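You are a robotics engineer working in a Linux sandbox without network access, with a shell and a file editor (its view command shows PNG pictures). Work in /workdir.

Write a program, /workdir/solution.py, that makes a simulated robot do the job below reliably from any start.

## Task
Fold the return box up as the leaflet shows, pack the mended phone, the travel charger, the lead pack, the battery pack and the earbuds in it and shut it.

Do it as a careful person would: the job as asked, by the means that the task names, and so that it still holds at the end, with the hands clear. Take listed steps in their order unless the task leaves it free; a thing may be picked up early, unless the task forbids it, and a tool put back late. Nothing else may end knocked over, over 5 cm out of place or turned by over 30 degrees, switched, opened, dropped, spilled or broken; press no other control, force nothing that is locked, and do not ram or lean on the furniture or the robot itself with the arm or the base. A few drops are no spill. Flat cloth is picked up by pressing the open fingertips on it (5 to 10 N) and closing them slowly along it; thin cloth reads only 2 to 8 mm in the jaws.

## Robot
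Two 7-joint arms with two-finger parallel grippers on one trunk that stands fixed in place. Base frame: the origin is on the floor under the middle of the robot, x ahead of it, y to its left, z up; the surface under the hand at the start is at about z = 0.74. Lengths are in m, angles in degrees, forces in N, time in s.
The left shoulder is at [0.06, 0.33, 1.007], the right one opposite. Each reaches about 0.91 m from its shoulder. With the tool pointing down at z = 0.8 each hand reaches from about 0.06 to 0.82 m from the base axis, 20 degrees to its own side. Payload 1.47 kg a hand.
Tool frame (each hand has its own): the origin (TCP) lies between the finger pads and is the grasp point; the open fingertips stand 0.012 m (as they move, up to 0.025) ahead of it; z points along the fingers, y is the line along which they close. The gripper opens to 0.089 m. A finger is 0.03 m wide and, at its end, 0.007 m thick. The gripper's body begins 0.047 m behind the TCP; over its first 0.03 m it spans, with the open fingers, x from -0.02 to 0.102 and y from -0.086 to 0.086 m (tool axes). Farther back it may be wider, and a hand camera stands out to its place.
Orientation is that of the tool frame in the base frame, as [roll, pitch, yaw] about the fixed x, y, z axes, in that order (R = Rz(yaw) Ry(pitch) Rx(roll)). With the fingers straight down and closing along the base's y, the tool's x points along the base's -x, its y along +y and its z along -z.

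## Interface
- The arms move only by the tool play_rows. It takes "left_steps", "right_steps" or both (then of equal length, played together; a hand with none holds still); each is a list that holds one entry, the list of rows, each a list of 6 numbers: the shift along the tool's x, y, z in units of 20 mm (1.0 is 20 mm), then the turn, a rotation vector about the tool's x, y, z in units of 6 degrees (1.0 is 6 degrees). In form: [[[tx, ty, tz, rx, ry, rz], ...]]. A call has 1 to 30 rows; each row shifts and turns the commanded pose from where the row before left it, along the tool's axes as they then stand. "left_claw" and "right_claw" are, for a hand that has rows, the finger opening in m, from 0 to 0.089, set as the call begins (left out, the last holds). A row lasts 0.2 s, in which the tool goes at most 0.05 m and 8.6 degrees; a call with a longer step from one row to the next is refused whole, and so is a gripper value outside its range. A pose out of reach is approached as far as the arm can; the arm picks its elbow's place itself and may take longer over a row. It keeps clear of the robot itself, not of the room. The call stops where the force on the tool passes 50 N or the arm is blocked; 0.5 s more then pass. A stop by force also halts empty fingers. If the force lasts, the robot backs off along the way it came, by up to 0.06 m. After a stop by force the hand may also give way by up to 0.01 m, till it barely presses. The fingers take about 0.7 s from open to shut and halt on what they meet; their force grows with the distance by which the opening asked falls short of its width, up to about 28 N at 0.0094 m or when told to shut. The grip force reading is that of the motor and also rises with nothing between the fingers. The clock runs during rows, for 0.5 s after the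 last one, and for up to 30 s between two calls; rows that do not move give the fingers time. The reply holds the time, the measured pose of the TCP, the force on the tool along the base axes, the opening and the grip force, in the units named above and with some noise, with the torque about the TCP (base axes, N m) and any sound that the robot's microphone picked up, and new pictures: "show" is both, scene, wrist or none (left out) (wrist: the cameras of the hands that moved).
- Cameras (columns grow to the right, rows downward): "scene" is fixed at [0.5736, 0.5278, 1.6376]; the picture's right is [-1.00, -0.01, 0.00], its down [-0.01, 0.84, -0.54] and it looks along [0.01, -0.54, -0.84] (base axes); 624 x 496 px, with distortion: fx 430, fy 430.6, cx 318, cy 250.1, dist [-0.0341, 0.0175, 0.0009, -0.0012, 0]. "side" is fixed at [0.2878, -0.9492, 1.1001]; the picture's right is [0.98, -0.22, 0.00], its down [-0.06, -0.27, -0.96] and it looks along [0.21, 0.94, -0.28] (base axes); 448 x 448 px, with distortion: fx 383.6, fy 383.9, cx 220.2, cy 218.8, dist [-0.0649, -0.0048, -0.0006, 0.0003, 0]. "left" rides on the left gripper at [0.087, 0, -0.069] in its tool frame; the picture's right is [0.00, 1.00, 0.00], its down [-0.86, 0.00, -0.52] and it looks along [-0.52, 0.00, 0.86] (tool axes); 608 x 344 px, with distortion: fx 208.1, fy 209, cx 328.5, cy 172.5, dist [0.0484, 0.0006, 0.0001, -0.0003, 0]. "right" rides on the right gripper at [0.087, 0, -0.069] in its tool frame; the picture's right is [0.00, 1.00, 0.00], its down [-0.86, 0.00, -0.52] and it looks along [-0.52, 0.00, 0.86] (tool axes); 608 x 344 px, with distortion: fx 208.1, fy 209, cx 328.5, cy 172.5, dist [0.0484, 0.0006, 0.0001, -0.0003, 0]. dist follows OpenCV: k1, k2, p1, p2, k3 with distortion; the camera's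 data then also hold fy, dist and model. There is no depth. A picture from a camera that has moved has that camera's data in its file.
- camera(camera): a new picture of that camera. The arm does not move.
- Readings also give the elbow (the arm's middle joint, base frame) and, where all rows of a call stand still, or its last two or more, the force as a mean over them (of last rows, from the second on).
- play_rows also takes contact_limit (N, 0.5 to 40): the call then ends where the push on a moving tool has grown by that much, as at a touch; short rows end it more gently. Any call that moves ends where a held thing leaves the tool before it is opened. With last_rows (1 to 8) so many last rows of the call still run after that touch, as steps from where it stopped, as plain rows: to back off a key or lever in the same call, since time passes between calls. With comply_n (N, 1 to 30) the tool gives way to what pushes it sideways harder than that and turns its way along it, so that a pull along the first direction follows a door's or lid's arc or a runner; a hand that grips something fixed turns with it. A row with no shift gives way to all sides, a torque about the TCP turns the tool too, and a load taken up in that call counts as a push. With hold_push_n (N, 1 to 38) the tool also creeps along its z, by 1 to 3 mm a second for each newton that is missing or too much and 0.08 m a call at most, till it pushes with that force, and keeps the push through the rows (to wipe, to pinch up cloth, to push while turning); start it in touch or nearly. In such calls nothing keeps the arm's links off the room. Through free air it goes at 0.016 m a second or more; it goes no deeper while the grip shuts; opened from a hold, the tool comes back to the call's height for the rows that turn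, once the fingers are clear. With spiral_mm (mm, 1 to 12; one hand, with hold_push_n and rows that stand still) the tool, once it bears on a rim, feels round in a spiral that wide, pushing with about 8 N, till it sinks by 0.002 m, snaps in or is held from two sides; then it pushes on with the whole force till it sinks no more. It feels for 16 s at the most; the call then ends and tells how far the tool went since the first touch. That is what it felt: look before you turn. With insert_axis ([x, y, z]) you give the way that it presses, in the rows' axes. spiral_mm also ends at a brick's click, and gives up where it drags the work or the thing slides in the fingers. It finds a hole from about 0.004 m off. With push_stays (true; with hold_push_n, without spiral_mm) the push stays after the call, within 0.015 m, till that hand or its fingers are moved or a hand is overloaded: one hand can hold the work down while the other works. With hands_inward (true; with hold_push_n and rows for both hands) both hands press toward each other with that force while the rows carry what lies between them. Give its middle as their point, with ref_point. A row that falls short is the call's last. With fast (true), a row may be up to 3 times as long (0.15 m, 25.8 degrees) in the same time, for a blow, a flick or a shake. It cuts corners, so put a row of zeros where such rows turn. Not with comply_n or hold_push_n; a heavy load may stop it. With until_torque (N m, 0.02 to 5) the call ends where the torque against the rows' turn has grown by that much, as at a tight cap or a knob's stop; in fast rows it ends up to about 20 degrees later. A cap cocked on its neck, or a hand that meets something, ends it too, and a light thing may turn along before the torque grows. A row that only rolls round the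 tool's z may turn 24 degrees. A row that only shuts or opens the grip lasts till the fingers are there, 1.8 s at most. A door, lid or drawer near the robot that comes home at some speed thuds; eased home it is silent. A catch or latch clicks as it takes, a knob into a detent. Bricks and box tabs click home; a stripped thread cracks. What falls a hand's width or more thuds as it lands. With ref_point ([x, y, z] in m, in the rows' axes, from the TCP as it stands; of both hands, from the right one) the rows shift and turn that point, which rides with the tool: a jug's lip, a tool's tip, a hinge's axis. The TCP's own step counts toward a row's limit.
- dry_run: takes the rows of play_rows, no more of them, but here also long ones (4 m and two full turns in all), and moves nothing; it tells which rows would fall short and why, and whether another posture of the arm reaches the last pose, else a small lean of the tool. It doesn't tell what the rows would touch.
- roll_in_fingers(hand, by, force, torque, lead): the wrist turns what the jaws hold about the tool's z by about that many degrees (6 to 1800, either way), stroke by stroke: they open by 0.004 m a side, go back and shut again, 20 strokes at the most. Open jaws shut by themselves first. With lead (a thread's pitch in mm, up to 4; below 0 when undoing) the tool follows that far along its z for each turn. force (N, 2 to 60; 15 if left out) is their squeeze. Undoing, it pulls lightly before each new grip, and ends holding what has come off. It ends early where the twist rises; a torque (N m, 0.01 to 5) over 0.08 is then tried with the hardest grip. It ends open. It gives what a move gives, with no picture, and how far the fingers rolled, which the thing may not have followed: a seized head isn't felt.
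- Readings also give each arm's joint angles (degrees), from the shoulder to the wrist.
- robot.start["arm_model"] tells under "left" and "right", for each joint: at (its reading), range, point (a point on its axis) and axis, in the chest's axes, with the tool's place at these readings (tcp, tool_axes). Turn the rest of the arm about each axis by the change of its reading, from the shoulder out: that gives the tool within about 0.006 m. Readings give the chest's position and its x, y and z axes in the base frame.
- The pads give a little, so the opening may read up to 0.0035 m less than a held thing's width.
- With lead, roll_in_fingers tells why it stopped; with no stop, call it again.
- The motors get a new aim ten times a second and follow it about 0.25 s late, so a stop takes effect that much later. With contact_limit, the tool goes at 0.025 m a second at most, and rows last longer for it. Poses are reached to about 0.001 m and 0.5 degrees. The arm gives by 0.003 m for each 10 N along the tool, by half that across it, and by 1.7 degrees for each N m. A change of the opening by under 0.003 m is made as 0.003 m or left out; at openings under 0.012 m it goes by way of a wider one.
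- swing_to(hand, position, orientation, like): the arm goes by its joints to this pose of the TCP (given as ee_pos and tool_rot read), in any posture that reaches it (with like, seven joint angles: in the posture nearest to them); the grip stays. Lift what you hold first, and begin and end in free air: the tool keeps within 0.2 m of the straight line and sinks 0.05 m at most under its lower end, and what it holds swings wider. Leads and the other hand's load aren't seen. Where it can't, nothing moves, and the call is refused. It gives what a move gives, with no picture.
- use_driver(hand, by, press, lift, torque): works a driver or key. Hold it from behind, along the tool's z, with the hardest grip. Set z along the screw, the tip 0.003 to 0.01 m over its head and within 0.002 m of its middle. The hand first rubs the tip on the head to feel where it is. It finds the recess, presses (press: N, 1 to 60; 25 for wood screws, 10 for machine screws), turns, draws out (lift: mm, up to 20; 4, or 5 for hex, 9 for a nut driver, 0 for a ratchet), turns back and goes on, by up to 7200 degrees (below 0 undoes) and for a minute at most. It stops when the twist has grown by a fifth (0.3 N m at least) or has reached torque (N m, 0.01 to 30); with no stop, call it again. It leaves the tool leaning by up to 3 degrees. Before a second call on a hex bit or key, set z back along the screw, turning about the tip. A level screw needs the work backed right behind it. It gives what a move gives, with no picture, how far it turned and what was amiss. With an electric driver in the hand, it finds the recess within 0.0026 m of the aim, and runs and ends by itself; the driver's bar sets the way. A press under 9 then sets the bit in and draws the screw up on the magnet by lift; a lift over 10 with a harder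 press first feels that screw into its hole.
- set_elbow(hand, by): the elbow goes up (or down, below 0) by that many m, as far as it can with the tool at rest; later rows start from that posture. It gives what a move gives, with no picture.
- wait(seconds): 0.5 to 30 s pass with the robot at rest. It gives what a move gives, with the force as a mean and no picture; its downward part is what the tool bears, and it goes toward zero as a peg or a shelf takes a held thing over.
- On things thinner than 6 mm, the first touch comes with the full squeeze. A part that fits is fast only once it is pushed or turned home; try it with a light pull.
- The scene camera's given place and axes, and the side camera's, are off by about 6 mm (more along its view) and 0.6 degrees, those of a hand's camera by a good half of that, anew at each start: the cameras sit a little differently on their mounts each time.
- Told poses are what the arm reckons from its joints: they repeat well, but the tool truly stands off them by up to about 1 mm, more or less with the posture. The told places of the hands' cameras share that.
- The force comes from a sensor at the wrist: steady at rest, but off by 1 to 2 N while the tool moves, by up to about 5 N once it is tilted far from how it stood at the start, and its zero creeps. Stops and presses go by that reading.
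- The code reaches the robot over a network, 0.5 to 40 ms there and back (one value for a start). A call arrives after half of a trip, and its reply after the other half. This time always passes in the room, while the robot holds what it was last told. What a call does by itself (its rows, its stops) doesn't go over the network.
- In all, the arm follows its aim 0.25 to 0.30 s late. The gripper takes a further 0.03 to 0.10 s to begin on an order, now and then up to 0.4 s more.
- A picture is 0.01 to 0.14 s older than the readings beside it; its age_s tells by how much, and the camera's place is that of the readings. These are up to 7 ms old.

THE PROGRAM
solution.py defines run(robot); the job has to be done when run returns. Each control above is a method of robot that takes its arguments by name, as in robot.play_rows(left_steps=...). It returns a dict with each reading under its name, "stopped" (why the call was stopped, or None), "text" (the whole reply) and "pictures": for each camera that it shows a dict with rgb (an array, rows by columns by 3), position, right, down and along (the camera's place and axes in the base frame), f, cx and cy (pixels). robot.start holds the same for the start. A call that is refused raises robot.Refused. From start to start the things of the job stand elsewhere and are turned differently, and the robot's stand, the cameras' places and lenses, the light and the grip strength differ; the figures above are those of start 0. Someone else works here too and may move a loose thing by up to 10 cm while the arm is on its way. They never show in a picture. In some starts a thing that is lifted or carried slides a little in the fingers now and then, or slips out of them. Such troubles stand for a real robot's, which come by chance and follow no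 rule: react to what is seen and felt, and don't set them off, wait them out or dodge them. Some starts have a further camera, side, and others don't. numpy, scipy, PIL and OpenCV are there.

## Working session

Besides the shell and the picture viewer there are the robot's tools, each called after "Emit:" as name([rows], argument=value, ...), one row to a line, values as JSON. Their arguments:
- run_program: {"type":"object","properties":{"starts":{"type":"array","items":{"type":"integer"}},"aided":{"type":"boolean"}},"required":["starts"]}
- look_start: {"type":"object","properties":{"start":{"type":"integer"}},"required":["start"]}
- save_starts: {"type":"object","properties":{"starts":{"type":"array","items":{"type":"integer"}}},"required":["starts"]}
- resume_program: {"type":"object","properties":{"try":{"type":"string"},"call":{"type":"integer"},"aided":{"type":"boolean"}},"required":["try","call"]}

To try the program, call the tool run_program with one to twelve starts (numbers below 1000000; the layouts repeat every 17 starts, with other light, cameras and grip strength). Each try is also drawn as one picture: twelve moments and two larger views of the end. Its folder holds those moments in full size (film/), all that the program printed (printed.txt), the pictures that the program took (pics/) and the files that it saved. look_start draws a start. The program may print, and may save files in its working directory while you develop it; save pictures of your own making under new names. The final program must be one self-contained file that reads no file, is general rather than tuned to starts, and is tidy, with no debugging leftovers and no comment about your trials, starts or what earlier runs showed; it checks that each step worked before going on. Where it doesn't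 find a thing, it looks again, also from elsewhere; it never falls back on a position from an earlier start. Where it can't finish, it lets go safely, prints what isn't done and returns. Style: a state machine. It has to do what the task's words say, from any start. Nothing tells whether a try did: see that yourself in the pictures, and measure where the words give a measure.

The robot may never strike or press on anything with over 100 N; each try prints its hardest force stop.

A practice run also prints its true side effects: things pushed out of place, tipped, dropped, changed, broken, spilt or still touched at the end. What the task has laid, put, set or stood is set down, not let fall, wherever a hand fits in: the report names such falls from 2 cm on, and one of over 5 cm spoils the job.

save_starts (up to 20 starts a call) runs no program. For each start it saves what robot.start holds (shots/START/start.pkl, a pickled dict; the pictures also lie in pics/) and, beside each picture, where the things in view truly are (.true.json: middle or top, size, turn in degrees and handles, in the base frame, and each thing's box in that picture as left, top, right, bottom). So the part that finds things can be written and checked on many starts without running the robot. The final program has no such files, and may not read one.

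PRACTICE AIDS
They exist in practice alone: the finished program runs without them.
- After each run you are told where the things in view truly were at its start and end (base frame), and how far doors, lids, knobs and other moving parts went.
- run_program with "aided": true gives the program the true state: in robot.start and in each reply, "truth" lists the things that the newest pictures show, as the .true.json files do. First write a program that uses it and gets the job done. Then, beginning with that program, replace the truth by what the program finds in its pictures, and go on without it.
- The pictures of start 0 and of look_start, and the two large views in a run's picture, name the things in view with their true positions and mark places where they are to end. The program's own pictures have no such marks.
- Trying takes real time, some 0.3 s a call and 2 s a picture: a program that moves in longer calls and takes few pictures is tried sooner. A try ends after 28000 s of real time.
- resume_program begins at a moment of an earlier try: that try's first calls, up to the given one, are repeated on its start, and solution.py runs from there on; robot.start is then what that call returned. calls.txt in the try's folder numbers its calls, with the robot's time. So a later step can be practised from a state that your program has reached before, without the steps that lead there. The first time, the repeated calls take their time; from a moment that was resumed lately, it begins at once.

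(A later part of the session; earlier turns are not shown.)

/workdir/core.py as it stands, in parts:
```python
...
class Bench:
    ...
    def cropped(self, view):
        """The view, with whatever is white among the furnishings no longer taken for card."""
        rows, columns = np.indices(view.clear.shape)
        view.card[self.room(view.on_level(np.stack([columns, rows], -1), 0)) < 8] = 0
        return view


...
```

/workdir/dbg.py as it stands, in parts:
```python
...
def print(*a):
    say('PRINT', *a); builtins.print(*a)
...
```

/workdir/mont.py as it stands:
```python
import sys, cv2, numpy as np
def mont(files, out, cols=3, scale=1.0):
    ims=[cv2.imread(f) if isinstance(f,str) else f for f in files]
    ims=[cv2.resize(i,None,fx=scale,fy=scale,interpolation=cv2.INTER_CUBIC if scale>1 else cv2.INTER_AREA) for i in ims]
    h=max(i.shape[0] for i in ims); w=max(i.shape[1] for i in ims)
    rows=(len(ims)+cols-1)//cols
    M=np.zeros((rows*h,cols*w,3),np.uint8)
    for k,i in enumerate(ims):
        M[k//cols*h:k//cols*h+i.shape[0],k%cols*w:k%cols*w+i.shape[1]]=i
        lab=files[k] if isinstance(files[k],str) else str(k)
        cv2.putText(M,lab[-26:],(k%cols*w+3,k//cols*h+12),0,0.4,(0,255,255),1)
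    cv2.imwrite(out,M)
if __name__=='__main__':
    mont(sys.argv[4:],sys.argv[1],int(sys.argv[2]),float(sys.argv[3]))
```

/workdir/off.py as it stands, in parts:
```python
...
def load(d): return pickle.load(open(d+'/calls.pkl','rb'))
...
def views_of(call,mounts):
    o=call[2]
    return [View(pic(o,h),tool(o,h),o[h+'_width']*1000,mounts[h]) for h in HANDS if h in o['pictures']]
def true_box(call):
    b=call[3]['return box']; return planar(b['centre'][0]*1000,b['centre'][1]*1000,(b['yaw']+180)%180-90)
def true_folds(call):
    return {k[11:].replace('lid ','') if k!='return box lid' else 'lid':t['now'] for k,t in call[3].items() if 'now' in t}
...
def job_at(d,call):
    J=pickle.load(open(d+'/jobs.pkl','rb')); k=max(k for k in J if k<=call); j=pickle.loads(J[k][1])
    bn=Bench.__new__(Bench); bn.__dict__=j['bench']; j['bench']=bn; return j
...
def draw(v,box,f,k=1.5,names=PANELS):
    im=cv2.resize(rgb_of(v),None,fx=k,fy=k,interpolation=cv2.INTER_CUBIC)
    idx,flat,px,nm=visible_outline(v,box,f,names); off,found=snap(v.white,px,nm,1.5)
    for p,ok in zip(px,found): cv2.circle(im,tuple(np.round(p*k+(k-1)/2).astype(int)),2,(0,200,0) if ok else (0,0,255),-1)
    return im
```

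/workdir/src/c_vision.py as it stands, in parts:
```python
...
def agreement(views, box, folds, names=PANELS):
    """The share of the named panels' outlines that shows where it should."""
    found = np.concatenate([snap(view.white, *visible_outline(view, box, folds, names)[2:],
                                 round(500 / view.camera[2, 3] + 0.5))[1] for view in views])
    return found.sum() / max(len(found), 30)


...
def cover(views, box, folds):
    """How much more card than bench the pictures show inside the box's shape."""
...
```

```bash
cd /workdir && sed -n 1,290p src/h_job.py
```

```text
# ---------------------------------------------------------------- the job

class Job:
    """A state machine. After every action LOOK checks the result and chooses the next action."""

    TRIES_ALLOWED = {State.FRONT_WALL: 6, State.PACK: 20}
    TROUBLES_ALLOWED = 16
    CREASE_DWELL = 10

    def __init__(self, robot):
        self.robot, self.arms = robot, Arms(robot)
        self.mounts = {hand: np.zeros(6) for hand in HANDS}
        self.box = self.bench = self.place = self.zone = None
        self.folds, self.things, self.packed = {}, {}, set()
        self.steps, self.tries, self.unchecked = list(STEPS), Counter(), False

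    @property
    def step(self):
        return self.steps[0]

    def run(self):
        actions = {State.SURVEY: self.survey, State.LOOK: self.look, State.PARK: self.park, State.SLIDE: self.slide,
                   State.SIDE: self.fold_side, State.FRONT_WALL: self.fold_front_wall, State.FOLD: self.fold_panel,
                   State.RAISE_LID: self.raise_lid, State.PACK: self.pack, State.SHUT: self.shut,
                   State.RECOVER: self.recover}
        state = State.SURVEY
        while state is not State.DONE:
            try:
                state = actions[state]()
            except (Trouble, self.robot.Refused) as trouble:
                print(f'{state.name} ({self.step.name}): {trouble}')
                self.tries['troubles'] += 1
                state = State.RECOVER if self.tries['troubles'] <= self.TROUBLES_ALLOWED else State.DONE
        self.finish()

    def recover(self):
        """Lets go and lifts the hands, one after the other."""
        for hand in sorted(HANDS, key=lambda hand: abs(self.arms.force(hand)[2])):
            self.arms.aim[hand] = self.arms.pose(hand)
            opening = self.arms.opening(hand)
            if opening > 1:
                self.arms.go(hand, jaws=opening + 8, pause=3)
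            self.arms.go(hand, self.arms.above(hand, 170), step=25, free=True)
        return State.LOOK if self.bench else State.SURVEY

    def finish(self):
        try:
            if self.steps:
                print('Not done:', ', '.join(step.name for step in self.steps))
                self.recover()
            self.arms.move({hand: [REST[hand]] for hand in HANDS}, free=True)
        except (Trouble, self.robot.Refused) as trouble:
            print(f'The hands did not reach their rest: {trouble}')

    # ------------------------------------------------------------ moving about the box

    def follow(self, hand, *poses, **options):
        return self.arms.go(hand, *(self.box @ pose for pose in poses), **options)

    def together(self, ways, jaws=None, **options):
        return self.arms.move({hand: [self.box @ pose for pose in way] for hand, way in ways.items()}, jaws, **options)

    def felt(self, hand):
        return self.arms.force(hand) @ self.box[:3, :3]

    def lift(self, height):
        self.arms.move({hand: [self.arms.above(hand, height)] for hand in HANDS}, free=True)

    # ------------------------------------------------------------ looking

    def view(self, hand, picture=None):
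        picture = picture or self.arms.picture(hand)
        return View(picture, self.arms.pose(hand), self.arms.opening(hand), self.mounts[hand])

    def views_from(self, poses):
        self.arms.move({hand: [pose] for hand, pose in poses.items()}, dict.fromkeys(poses, 0), pause=2, free=True)
        return [self.view(hand) for hand in poses]

    def level_at(self, spot):
        """The height at which a thing would lie at a spot, or None where none can."""
        if within(PANELS['floor'].outline, carry(inverse(self.box), [spot]))[0]:
            return CARD
        if self.bench is None:
            return 0 if 200 < spot[0] < 900 and abs(spot[1]) < 600 else None
        return 0 if spot[0] > self.bench.edge and self.bench.room(spot * (1, 1, 0)) > -15 else None

    def notice(self, views):
        for name in THINGS:
            pose = None if name in self.packed else find_thing(views, name, self.level_at, self.things)
            if pose is not None:
                self.things[name] = pose

    def track(self, ignoring=()):
        """Follows the box through the small shifts that working on it brings about."""
        box = refit_box([self.view(hand) for hand in HANDS], self.box, self.folds,
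                        [name for name in PANELS if name not in ignoring])
        if box is None:
            raise Trouble('the box is not where it was')
        self.box = box

    def wide_views(self):
        return self.views_from(REST) + self.views_from(FAR_LOOKOUT)

    def survey(self):
        """Finds the blank, the things and the bench's room, and how the hand cameras sit on their mounts."""
        start = self.robot.start['pictures']
        views = [self.view(hand, None if self.tries['troubles'] else start.get(hand)) for hand in HANDS]
        for hand in sorted(HANDS, key=lambda hand: SIGN[hand] * self.arms.aim[hand][1, 3]):
            self.arms.swing(hand, REST[hand])
        views += self.wide_views()
        self.box = find_box(views, {})
        if self.box is None:
            raise Trouble('the blank is not in sight')
        for poses in (LOOKOUT, *CLOSE_UPS):
            views += self.views_from({hand: self.box @ poses[hand] for hand in HANDS})
        self.box = fit_box(views, self.box, {}, (9, 4, 2), mounts=list(self.mounts.values()))
        if agreement(views, self.box, {}) < 0.6:
            raise Trouble('the blank does not show clearly')
        self.notice(views[2:8])
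        self.bench = Bench(views, self.box, self.things)
        return State.LOOK

    def overview(self):
        self.lift(100)
        views = self.views_from({hand: self.box @ LOOKOUT[hand] for hand in HANDS})
        for hand in HANDS:
            if self.arms.is_cramped(hand):
                self.arms.swing(hand, self.box @ LOOKOUT[hand])
        return [self.bench.cropped(view) for view in views]

    def locate(self, views):
        """Measures the box's pose, and the creases that were last worked on. Tells whether it could."""
        expected = {name: angles[0] for name, angles in self.step.folds.items()} if self.unchecked else {}
        for has_strayed in (False, True):
            box = scan_places(views, self.box, self.folds) if has_strayed else self.box
            box = refit_box(views, box, {**self.folds, **scan_folds(views, box, self.folds, expected)})
            if box is not None:
                self.folds.update(scan_folds(views, box, self.folds, expected))
                if self.unchecked and self.step_is_done():
                    self.folds.update({**expected, **self.step.settles} if self.step.settles else {})
                self.box, self.unchecked = fit_box(views, box, self.folds, (3, 2)), False
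                return True
        return False

    def step_is_done(self):
        if self.step.state is State.PACK:
            return self.packed == set(THINGS)
        if self.step.state is State.FRONT_WALL and not self.arms.clicks and self.tries['pressing the tabs'] < 2:
            return False
        return all(self.is_folded(name) for name in self.step.folds)

    def is_folded(self, name):
        return self.folds.get(name, 0) >= self.step.folds[name][1]

    def is_in_berth(self, name):
        if name not in self.things:
            return False
        away, turned = mismatch(self.box @ berth_of(name), self.things[name])
        return away < 4 and turned < 6

    def loose_things(self):
        return {name: pose for name, pose in self.things.items() if name not in self.packed}

    def look(self):
        views = self.overview()
        if not self.locate(views) and not self.locate(views + [self.bench.cropped(view) for view in self.wide_views()]):
            raise Trouble('the box is not in sight')
        self.notice(views)
        self.packed |= {name for name in THINGS if self.is_in_berth(name)}
        self.things.update({name: self.box @ berth_of(name) for name in self.packed})
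        while self.steps and self.step_is_done():
            self.steps.pop(0)
        if not self.steps or self.tries[self.step.name] >= self.TRIES_ALLOWED.get(self.step.state, 4):
            return State.DONE
        loose = self.loose_things()
        may_slide = self.is_upright('left side') and not self.folds.get('back wall') and self.tries['slide', self.step.name] < 3
        self.place = choose_place(self.box, self.folds, self.steps, self.bench, loose) if may_slide else self.box
        self.zone = work_zone(self.box, self.place, self.folds, self.step)
        if in_the_way(self.zone, loose) and self.tries['park', self.step.name] < 6:
            return State.PARK
        if self.place is not self.box:
            return State.SLIDE
        self.tries[self.step.name] += 1
        self.unchecked = True
        return self.step.state

    def is_upright(self, name):
        return self.folds.get(name, 0) > 70

    # ------------------------------------------------------------ folding

    def hold(self, fold):
        """Holds the blank down with one hand and brings the other over the panel's edge."""
        holder, beside = OTHER[fold.hand], fold.crease.beside
        self.together({holder: [raised(fold.hold, height) for height in (90, 25, 11, 5)],
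                       fold.hand: [beside(90), beside(30)]}, dict.fromkeys(HANDS, 0))
        self.arms.press(holder, fold.force, self.box[:3, :3] @ fold.drift)

    def bench_level(self, hand, crease, zero):
        """The aim's height at which the fingertip beside a panel just touches the bench, or would if that reached so far."""
        lag = (self.arms.pose(hand) - self.arms.aim[hand])[2, 3]
        for level in np.array((-0.4, -1.3, -2.2)) - lag:
            self.follow(hand, crease.beside(level), pause=2)
            push = (self.felt(hand) - zero)[2]
            if push > 0.8:
                return level + excess(push, 1.2) / 3.3
        return 0.3 - lag

    def engage(self, hand, crease, preload, level=None):
        """Pushes a fingertip straight against a flat panel's cut edge, so that friction will take the edge along.

        Returns the shift of the hand's aim that gives this push, and the force as it reads without any.
        """
        if self.follow(hand, crease.beside(3), contact_limit=6):
            raise Trouble('something lies beside the panel')
        self.follow(hand, pause=2)
        zero = self.felt(hand)
        if level is None:
            level = self.bench_level(hand, crease, zero)
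            shift = level * UP - crease.outward * preload / 1.7
        else:
            shift = level * UP
        self.follow(hand, crease.at(crease.span + 3, level), shifted(crease.at(crease.span, 0), shift), pause=2)
        for _ in range(3):
            force = self.felt(hand) - zero
            error = (force - crease.outward * preload) * (1, 1, 0)
            if length(error) < 2 and force[2] < 3:
                break
            shift += error / 2.2 + UP * excess(force[2], 1.5) / 4
            self.follow(hand, shifted(crease.at(crease.span, 0), shift), pause=2)
        return shift, zero

    def bend(self, name):
        """Breaks a panel's crease by its edge, gets under the edge and bends the panel over."""
        hand, crease, *_, preload, peak = FOLDS[name]
        span, grip = crease.span, crease.span - 9
        self.track()
        for attempt in range(3):
            if attempt or self.folds.get(name, 0) < 12:
                shift, zero = self.engage(hand, crease, preload + 2 * attempt)
                self.follow(hand, *(shifted(crease.arc(angle, span), shift * (1 + angle / 250))
                                    for angle in (3, 8, 15, 23, 32)), pause=1)
            self.follow(hand, crease.beside(16), crease.beside(5), crease.beside(2), pause=2)
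            zero = self.felt(hand)
            self.follow(hand, *(crease.at(span * cos(angle) - np.interp(angle, (45, 90), (5, 0)),
                                          max(1.5, span * sin(angle) - 9))
                                for angle in (15, 22, 30, 38, 48, 58, 70, 82)), pause=2)
            if length(self.felt(hand) - zero) > 1.2:
                break
            self.follow(hand, crease.at(10, span + 12), crease.beside(span + 12), crease.beside(30))
        else:
            raise Trouble(f'the {name} does not come up')
        self.follow(hand, *(crease.arc(angle, grip) for angle in (*np.arange(95, peak - 8, 13), peak - 7, peak)), pause=1)
        if peak > 120:
            self.arms.wait(self.CREASE_DWELL)
        self.follow(hand, *(crease.arc(angle, grip) for angle in np.arange(peak - 18, 100, -18)),
                    crease.arc(85, span - 4), crease.arc(72, span + 3), raised(crease.arc(72, span + 20), 75), pause=1)

    def fold_panel(self):
        self.hold(FOLDS[self.step.name])
        self.bend(self.step.name)
        return State.LOOK

    def fold_side(self):
        """Stands a side up and bends both its ears inward."""
        name, hand = self.step.name, FOLDS[self.step.name].hand
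        self.hold(FOLDS[name])
        if not self.is_folded(name):
            self.bend(name)
        for ear in EARS:
            if not self.is_folded(f'{hand} {ear} ear'):
                start = behind_ear(hand, ear, -45)
                self.arms.go(hand, self.arms.above(hand, 75))
                self.follow(hand, raised(start, 75), raised(start, 22), start,
                            *(behind_ear(hand, ear, angle) for angle in np.linspace(-30, EAR_PEAKS[ear], 12)))
                self.arms.wait(4)
                self.follow(hand, *(behind_ear(hand, ear, angle) for angle in (125, 108, 90, 72)),
                            raised(behind_ear(hand, ear, 72), 75))
        return State.LOOK

    def fold_front_wall(self):
        """Stands the front wall up, rolls its inner half over the ears and clicks the tabs into the floor."""
        self.hold(FOLDS['front wall'])
        if self.folds.get('front wall', 0) < 25:
            self.raise_front_wall()
            self.bend_inner_wall()
        else:
            self.catch_front_wall()
```

```bash
cd /workdir && sed -n 290,530p src/h_job.py; cat t15.py; cat off.py
```

```text
            self.catch_front_wall()
        self.roll_inner_wall()
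        self.click_tabs()
        return State.LOOK

    def raise_front_wall(self):
        """Kinks the wall by its edge so that the edge stays up, then pushes it upright."""
        hand, crease, *_, preload, _ = FOLDS['front wall']

        def arc(angle, shortening, shift):
            radius = crease.span - shortening
            return shifted(crease.at(radius * cos(angle), radius * sin(angle)), shift)

        self.track(ignoring=FRONT_PANELS[1:] if self.tries['front wall'] > 1 else ())
        shift, zero = self.engage(hand, crease, preload)
        self.follow(hand, *(arc(angle, np.interp(angle, (0, 5, 12, 20, 26, 30), (0, 1, 4, 8, 12, 19)), shift)
                            for angle in (2, 5, 8, 12, 16, 20, 23, 26, 28, 30)), pause=4)
        self.follow(hand, arc(20, 0, 0), crease.at(crease.span + 8, 28), pause=2)
        self.track(ignoring=FRONT_PANELS)
        shift, zero = self.engage(hand, crease, 6, level=1.5)
        self.follow(hand, *(arc(angle, np.interp(angle, (0, 12, 22, 29, 38, 50), (0, 6, 12, 19, 23.5, 26.5)),
                                shift * np.interp(angle, (12, 29), (1, 0)))
                            for angle in (3, 7, 12, 17, 22, 26, 29, 29, 33, 38, 44, 50, 60, 70, 80, 90, 100, 108)), pause=2)
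        if length(self.felt(hand) - zero) < 0.8:
            raise Trouble('the front wall does not come up')
        self.track(ignoring=FRONT_PANELS)

    def bend_inner_wall(self):
        """Begins the roll with shut jaws, as an open fingertip would curl."""
        self.follow('left', astride(-40, 62), astride(-35, 52), astride(-31, 43), step=5)
        self.arms.wait(3)
        self.follow('left', astride(-31, 50), astride(-31, 58), pause=1)
        self.follow('left', astride(-31, 58, 55), jaws=55, pause=2)

    def catch_front_wall(self):
        """Pushes a wall that has sprung halfway back upright again, with the other finger over the inner wall."""
        wide = astride(-36, 70, 88, 35)
        self.follow('left', shifted(wide, 50 * UP), jaws=88, pause=2)
        self.follow('left', wide, astride(-14, 77, 88, 35), astride(8, 87, 88, 35), step=10)
        self.follow('left', astride(-15, 75, 60, 35), jaws=60, pause=2)

    def roll_inner_wall(self):
        """Closes the jaws on both walls. They close low down and rise as they do, which helps the tabs over the floor."""
        def pinch(*stages):
            for u, height, opening, lean in stages:
                self.follow('left', astride(u, height, opening, lean), jaws=opening, pause=2)
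                if self.felt('left')[2] > 30:
                    raise Trouble('the inner wall does not go down')

        pinch((-22, 60, 52, 20), (-17, 48, 53, 20), (-13, 38, 55, 15), (-12, 27, 54, 8), (-17, 16, 48, 3))
        for _ in range(3):
            pinch((-25, 8, 40, 0), (-34, 6, 30, 0), (-42, 6.5, 22, 0), (-48, 8, 16, 0), (-52, 10, 12, 0))
            self.follow('left', astride(-58.5, 12), jaws=0, pause=4)
            if 5 < self.arms.opening('left') < 12.5:
                return
        raise Trouble('the inner wall does not close up')

    def click_tabs(self):
        """Presses the wall's top while the jaws ease off, so that the tabs slide over their slots and drop in."""
        self.arms.go('right', self.arms.above('right', 70), free=True)
        self.follow('right', raised(WALL_PRESS, 70), WALL_PRESS)
        self.arms.press('right', 35)
        self.tries['pressing the tabs'] += 1
        for opening in (11, 14, 0, 11, 14):
            if not self.arms.clicks:
                self.follow('left', jaws=opening, pause=3)
        self.follow('left', jaws=36, pause=3)
        self.arms.go('left', self.arms.above('left', 100), free=True)
        self.arms.go('right', self.arms.above('right', 100), free=True)

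    def raise_lid(self):
        """Takes the lid by a wing and swings it up far enough for the back wall to stay raised."""
        start = self.folds.get('back wall', 0)
        self.together({'right': [raised(WALL_PRESS, 90), WALL_PRESS],
                       'left': [raised(lifted_wing(start, 90), 170), lifted_wing(start, 50)]}, {'right': 0, 'left': 30})
        self.arms.press('right', 15)
        self.follow('left', lifted_wing(start, 20), lifted_wing(start), pause=1)
        self.follow('left', jaws=0, pause=3)
        if not 0.3 < self.arms.opening('left') < 6:
            raise Trouble('the wing is not between the fingers')
        self.follow('left', *(lifted_wing(angle) for angle in np.linspace(start, 84, 11)))
        self.arms.wait(2)
        self.follow('left', *(lifted_wing(angle) for angle in (72, 60, 50, 42)))
        self.follow('left', jaws=30, pause=3)
        self.follow('left', lifted_wing(42, 50), fingertip((100, 130, 170), attitude(0)))
        return State.LOOK

    def slide(self):
        """Takes the box by its left side and slides it to where the next step can be done."""
        self.tries['slide', self.step.name] += 1
        self.follow('left', shifted(SIDE_GRIP, 60 * UP), jaws=30)
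        self.arms.go('right', REST['right'])
        self.follow('left', SIDE_GRIP, pause=1)
        self.follow('left', jaws=0, pause=3)
        if not 0.3 < self.arms.opening('left') < 6:
            raise Trouble('the side is not between the fingers')
        way = [planar(*values) for values in np.linspace(place_of(self.box), place_of(self.place), 6)]
        self.arms.go('left', *(shifted(box @ SIDE_GRIP, UP) for box in way), step=12, pause=1)
        self.box = self.place
        self.follow('left', jaws=30, pause=3)
        return State.LOOK

    # ------------------------------------------------------------ carrying things

    def blocks_beside(self, name):
        return [thing_block(other, pose) for other, pose in self.things.items() if other != name]

    def plan(self, name, goals):
        return plan_transfer(name, self.things[name], goals, self.bench,
                             self.blocks_beside(name) + box_blocks(self.box, self.folds))

    def parking_plan(self, name):
        zone = np.r_[self.zone, carry(self.box, box_points(self.folds)), carry(self.place, box_points(self.folds))]
        return self.plan(name, parking_goals(name, self.things[name], self.box, zone, self.bench, self.blocks_beside(name)))

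    def packing_plan(self, name):
        direct = self.plan(name, [(0, self.box @ berth_of(name) @ planar(0, 0, turn)) for turn in (0, 180)])
        if direct.cost < 20 or self.tries['carry', name] > 1:
            return direct
        return min(direct, self.parking_plan(name), key=lambda transfer: transfer.cost)

    def park(self):
        self.tries['park', self.step.name] += 1
        return self.transfer(in_the_way(self.zone, self.loose_things())[0], self.parking_plan)

    def pack(self):
        name = next(name for name in THINGS if name not in self.packed)
        if name not in self.things:
            self.search(name)
        return self.transfer(name, self.packing_plan)

    def search(self, name):
        for x, y, lean in ((380, 150, 0), (420, 380, -15), (520, 200, -36), (480, 380, -36)):
            self.notice(self.views_from({hand: fingertip((x, y * SIGN[hand], 230), attitude(0, lean)) for hand in HANDS}))
            if name in self.things:
                return
        raise Trouble(f'the {name} is not in sight')

    def gate(self, tool):
        """A tool pose drawn forward of the lid and the leaflet, where the hand has room to turn."""
        return shifted(tool, -excess(carry(inverse(self.box), tool[:3, 3])[0], 10) * self.box[:3, 0])

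    def approach(self, name, plan_for):
        """Brings the open jaws over a thing, following it if it turns out to lie elsewhere."""
        for _ in range(4):
            transfer, known = plan_for(name), self.things[name]
            hand, tool = transfer.hand, known @ transfer.grip
            self.lift(APPROACH_HEIGHT)
            high = raised(tool, APPROACH_HEIGHT)
            self.arms.go(OTHER[hand], REST[OTHER[hand]])
            self.arms.go(hand, raised(self.gate(high), 150), high, raised(tool, HOVER_HEIGHT),
                         jaws=transfer.width + 16, pause=2, free=True)
            seen = find_thing([self.view(hand)], name, self.level_at, self.things)
            if seen is None:
                del self.things[name]
                raise Trouble(f'the {name} is not where it was')
            self.things[name] = min((seen @ planar(0, 0, turn) for turn in (0, 180)), key=lambda pose: length(pose - known))
            away, turned = mismatch(known, seen)
            if away < 8 and turned < 10:
                return transfer
        raise Trouble(f'the {name} does not lie still')

    def transfer(self, name, plan_for):
        """Picks a thing up and sets it down at the goal of a plan."""
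        _, hand, width, grip, goal = self.approach(name, plan_for)
        self.tries['carry', name] += 1
        source = self.things.pop(name)
        tool = source @ grip
        self.arms.go(hand, raised(tool, 45), raised(tool, THINGS[name].size[2] + 10))
        if self.arms.go(hand, tool, contact_limit=6):
            raise Trouble(f'the fingers met something on the way down to the {name}')
        self.arms.go(hand, jaws=0, pause=4)
        if abs(self.arms.opening(hand) - width) > 5:
            raise Trouble(f'the {name} is not between the fingers')
        try:
            lifted = shifted(tool, 57 * UP)
            self.arms.go(hand, lifted, self.gate(lifted), shifted(goal @ grip, 55 * UP), pause=2, holding=True)
            self.set_down(hand, goal @ grip, width)
        except Slipped:
            raise
        except Trouble:
            self.arms.go(hand, self.arms.above(hand, HOVER_HEIGHT), shifted(tool, 57 * UP), holding=True)
            self.set_down(hand, tool, width)
            raise
        self.things[name] = goal
        if self.is_in_berth(name):
            self.packed.add(name)
        return State.LOOK

    def set_down(self, hand, tool, width):
        """Lowers a load until it rests, and lets go if that is where it should."""
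        self.arms.go(hand, shifted(tool, 50 * UP), shifted(tool, 26 * UP), holding=True)
        for limit in (3, 7):
            self.arms.go(hand, shifted(tool, -1.5 * UP), contact_limit=limit, holding=True)
            if (self.arms.pose(hand) - tool)[2, 3] < 9:
                break
        else:
            raise Trouble('something is in the way of the load')
        if abs(self.arms.opening(hand) - width) > 5:
            raise Slipped('the load left the fingers')
        self.arms.go(hand, jaws=width + 5, pause=3)
        self.arms.go(hand, self.arms.above(hand, 80), pause=1, free=True)

    # ------------------------------------------------------------ shutting

    def shut(self):
        """One hand pushes the lid over; the other keeps the box from sliding, then tucks the flap in."""
        self.together({'left': [lid_pusher(205, 175)], 'right': [tucker(-75, 120, -22)]},
                      {'left': 0, 'right': TUCK_OPENING})
        self.together({'left': [lid_pusher(205, 100), lid_pusher(195, 70)],
                       'right': [tucker(-75, 40, -22), tucker(-63.5, 40, -22)]})
        self.follow('left', *(lid_pusher(59.5 + 159 * cos(angle), 159 * sin(angle) - 25) for angle in range(40, 91, 10)))
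        self.follow('left', *(on_lid(angle, radius) for angle, radius in
                              ((10, 80), (20, 75), (30, 68), (40, 60), (50, 55), (56, 50), (60, 50))), pause=1)
        self.check_push('left', 15)
        hinge_u, _, hinge_height = LID_HINGE + rotation((0, -60, 0)) @ (0, 0, LID_DEPTH)
        self.follow('right', tucker(-90, 45, -22), tucker(-85, 78))
        self.follow('right', *(tucker(hinge_u - FLAP_DEPTH * sin(angle) - CARD / 2,
                                      max(54, hinge_height + FLAP_DEPTH * cos(angle) - 12))
                               for angle in (113, 122, 130, 138, 146, 154, 162)), pause=1)
        self.check_push('right', 20)
        for angle, u in ((66, -49), (72, -49), (78, -51)):
            self.together({'left': [on_lid(angle, 50)], 'right': [tucker(u, 54)]}, pause=1)
            self.check_push('left', 25)
        self.follow('right', tucker(-65, 56), tucker(-65, 85))
        self.follow('left', on_lid(84, 50))
        self.follow('right', tucker(-38, 85), tucker(-38, 65), tucker(-38, 56))
        self.arms.press('right', 12)
        self.follow('left', lid_pusher(0, 100, 25))
        self.arms.wait(8)
        return State.LOOK

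    def check_push(self, hand, limit):
        if length(self.arms.force(hand)) > limit:
            raise Trouble('the lid jams')


def run(robot):
    Job(robot).run()
from off import *
import sys
SH={'back wall': 87.3, 'lid': 92.7, 'flap': 87}
for d,ks in (('runs/052_start103',(370,391,412)),('runs/052_start104',(496,)),('runs/052_start102',(350,))):
    C=load(d); J=pickle.load(open(d+'/jobs.pkl','rb'))
    for k in ks:
        p=max(x for x in J if x<k); j=job_at(d,p); V=[j['bench'].cropped(v) for v in views_of(C[k-1],j['mounts'])+views_of(C[k],j['mounts'])]; tb=true_box(C[k]); tf={**j['folds'],**true_folds(C[k])}
        f0={**tf,'back wall':37,'lid':0,'flap':55}; b0=true_box(C[p])
        s=scan_folds(V,b0,f0,SH); b=refit_box(V,b0,{**f0,**s}); print(d[-3:],k,place_of(inverse(tb)@b0),s,b is not None and place_of(inverse(tb)@b), b is not None and scan_folds(V,b,f0,SH))
        out=[]
        for L in (92.7,88,84,78,70):
            f={**tf,**SH,'lid':L}; b=fit_box(V,b0,f,(12,5,2)); out.append(f'{L}: {agreement(V,b,f):.2f} {cover(V,b,f):.0f}')
        print('    ',' | '.join(out))
from core import *
import pickle, glob, time
from mont import mont
np.set_printoptions(precision=1,suppress=True,linewidth=200)
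def load(d): return pickle.load(open(d+'/calls.pkl','rb'))
def tool(o,h): return frame(np.multiply(o[h+'_ee_pos'],1000)-740*UP,Rotation.from_euler('xyz',o[h+'_tool_rot'],degrees=True).as_matrix())
def pic(o,h):
    p=dict(o['pictures'][h]); p['rgb']=cv2.imdecode(p['rgb'],1); return p
def views_of(call,mounts):
    o=call[2]
    return [View(pic(o,h),tool(o,h),o[h+'_width']*1000,mounts[h]) for h in HANDS if h in o['pictures']]
def true_box(call):
    b=call[3]['return box']; return planar(b['centre'][0]*1000,b['centre'][1]*1000,(b['yaw']+180)%180-90)
def true_folds(call):
    return {k[11:].replace('lid ','') if k!='return box lid' else 'lid':t['now'] for k,t in call[3].items() if 'now' in t}
def true_thing(call,n):
    t=call[3][n]; return frame((t['centre'][0]*1000,t['centre'][1]*1000,(t['centre'][2]-t['size'][2]/2)*1000-740),rotation((0,0,t['yaw'])))
def job_at(d,call):
    J=pickle.load(open(d+'/jobs.pkl','rb')); k=max(k for k in J if k<=call); j=pickle.loads(J[k][1])
    bn=Bench.__new__(Bench); bn.__dict__=j['bench']; j['bench']=bn; return j
def rgb_of(v): return np.clip(v.colour*np.array([150,115,75]),0,255).astype(np.uint8)[...,::-1].copy()
def draw(v,box,f,k=1.5,names=PANELS):
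    im=cv2.resize(rgb_of(v),None,fx=k,fy=k,interpolation=cv2.INTER_CUBIC)
    idx,flat,px,nm=visible_outline(v,box,f,names); off,found=snap(v.white,px,nm,1.5)
    for p,ok in zip(px,found): cv2.circle(im,tuple(np.round(p*k+(k-1)/2).astype(int)),2,(0,200,0) if ok else (0,0,255),-1)
    return im
```

```bash
cd /workdir && cat mont.py && cat > t16.py <<'EOF'
from off import *
SH={'back wall': 87.3, 'lid': 92.7, 'flap': 87}
ims=[]
for d,k in (('runs/052_start104',496),('runs/052_start103',370),('runs/052_start102',350)):
    C=load(d); J=pickle.load(open(d+'/jobs.pkl','rb'))
    p=max(x for x in J if x<k); j=job_at(d,p); V=[j['bench'].cropped(v) for v in views_of(C[k-1],j['mounts'])+views_of(C[k],j['mounts'])]; tb=true_box(C[k]); tf={**j['folds'],**true_folds(C[k])}
    print(d,k,len(V),{a:round(b) for a,b in tf.items()}, agreement(V,tb,tf), cover(V,tb,tf))
    ims+=[draw(v,tb,tf,1.3) for v in V[:2]]
cv2.imwrite('v/a.png',np.vstack([np.hstack(ims[i:i+2]) for i in range(0,len(ims),2)]))
EOF
python3 t16.py
```

```text
import sys, cv2, numpy as np
def mont(files, out, cols=3, scale=1.0):
    ims=[cv2.imread(f) if isinstance(f,str) else f for f in files]
    ims=[cv2.resize(i,None,fx=scale,fy=scale,interpolation=cv2.INTER_CUBIC if scale>1 else cv2.INTER_AREA) for i in ims]
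    h=max(i.shape[0] for i in ims); w=max(i.shape[1] for i in ims)
    rows=(len(ims)+cols-1)//cols
    M=np.zeros((rows*h,cols*w,3),np.uint8)
    for k,i in enumerate(ims):
        M[k//cols*h:k//cols*h+i.shape[0],k%cols*w:k%cols*w+i.shape[1]]=i
        lab=files[k] if isinstance(files[k],str) else str(k)
        cv2.putText(M,lab[-26:],(k%cols*w+3,k//cols*h+12),0,0.4,(0,255,255),1)
    cv2.imwrite(out,M)
if __name__=='__main__':
    mont(sys.argv[4:],sys.argv[1],int(sys.argv[2]),float(sys.argv[3]))
runs/052_start104 496 2 {'left side': 89, 'left back ear': 89, 'left front ear': 90, 'right side': 89, 'right back ear': 89, 'right front ear': 90, 'front wall': 89, 'wall top': 90, 'inner wall': 89, 'left wing': 90, 'right wing': 95, 'flap': 87, 'back wall': 87, 'lid': 93} 0.8571428571428571 23209.506
runs/052_start103 370 2 {'left side': 89, 'left back ear': 89, 'left front ear': 90, 'right side': 89, 'right back ear': 89, 'right front ear': 90, 'front wall': 89, 'wall top': 91, 'inner wall': 89, 'left wing': 90, 'right wing': 96, 'flap': 87, 'back wall': 87, 'lid': 93} 0.7912087912087912 23641.852
runs/052_start102 350 2 {'left side': 89, 'left back ear': 81, 'left front ear': 90, 'right side': 89, 'right back ear': 81, 'right front ear': 90, 'front wall': 89, 'wall top': 85, 'inner wall': 94, 'left wing': 95, 'right wing': 95, 'flap': 47, 'back wall': 23, 'lid': -2} 0.9187817258883249 75326.875
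```

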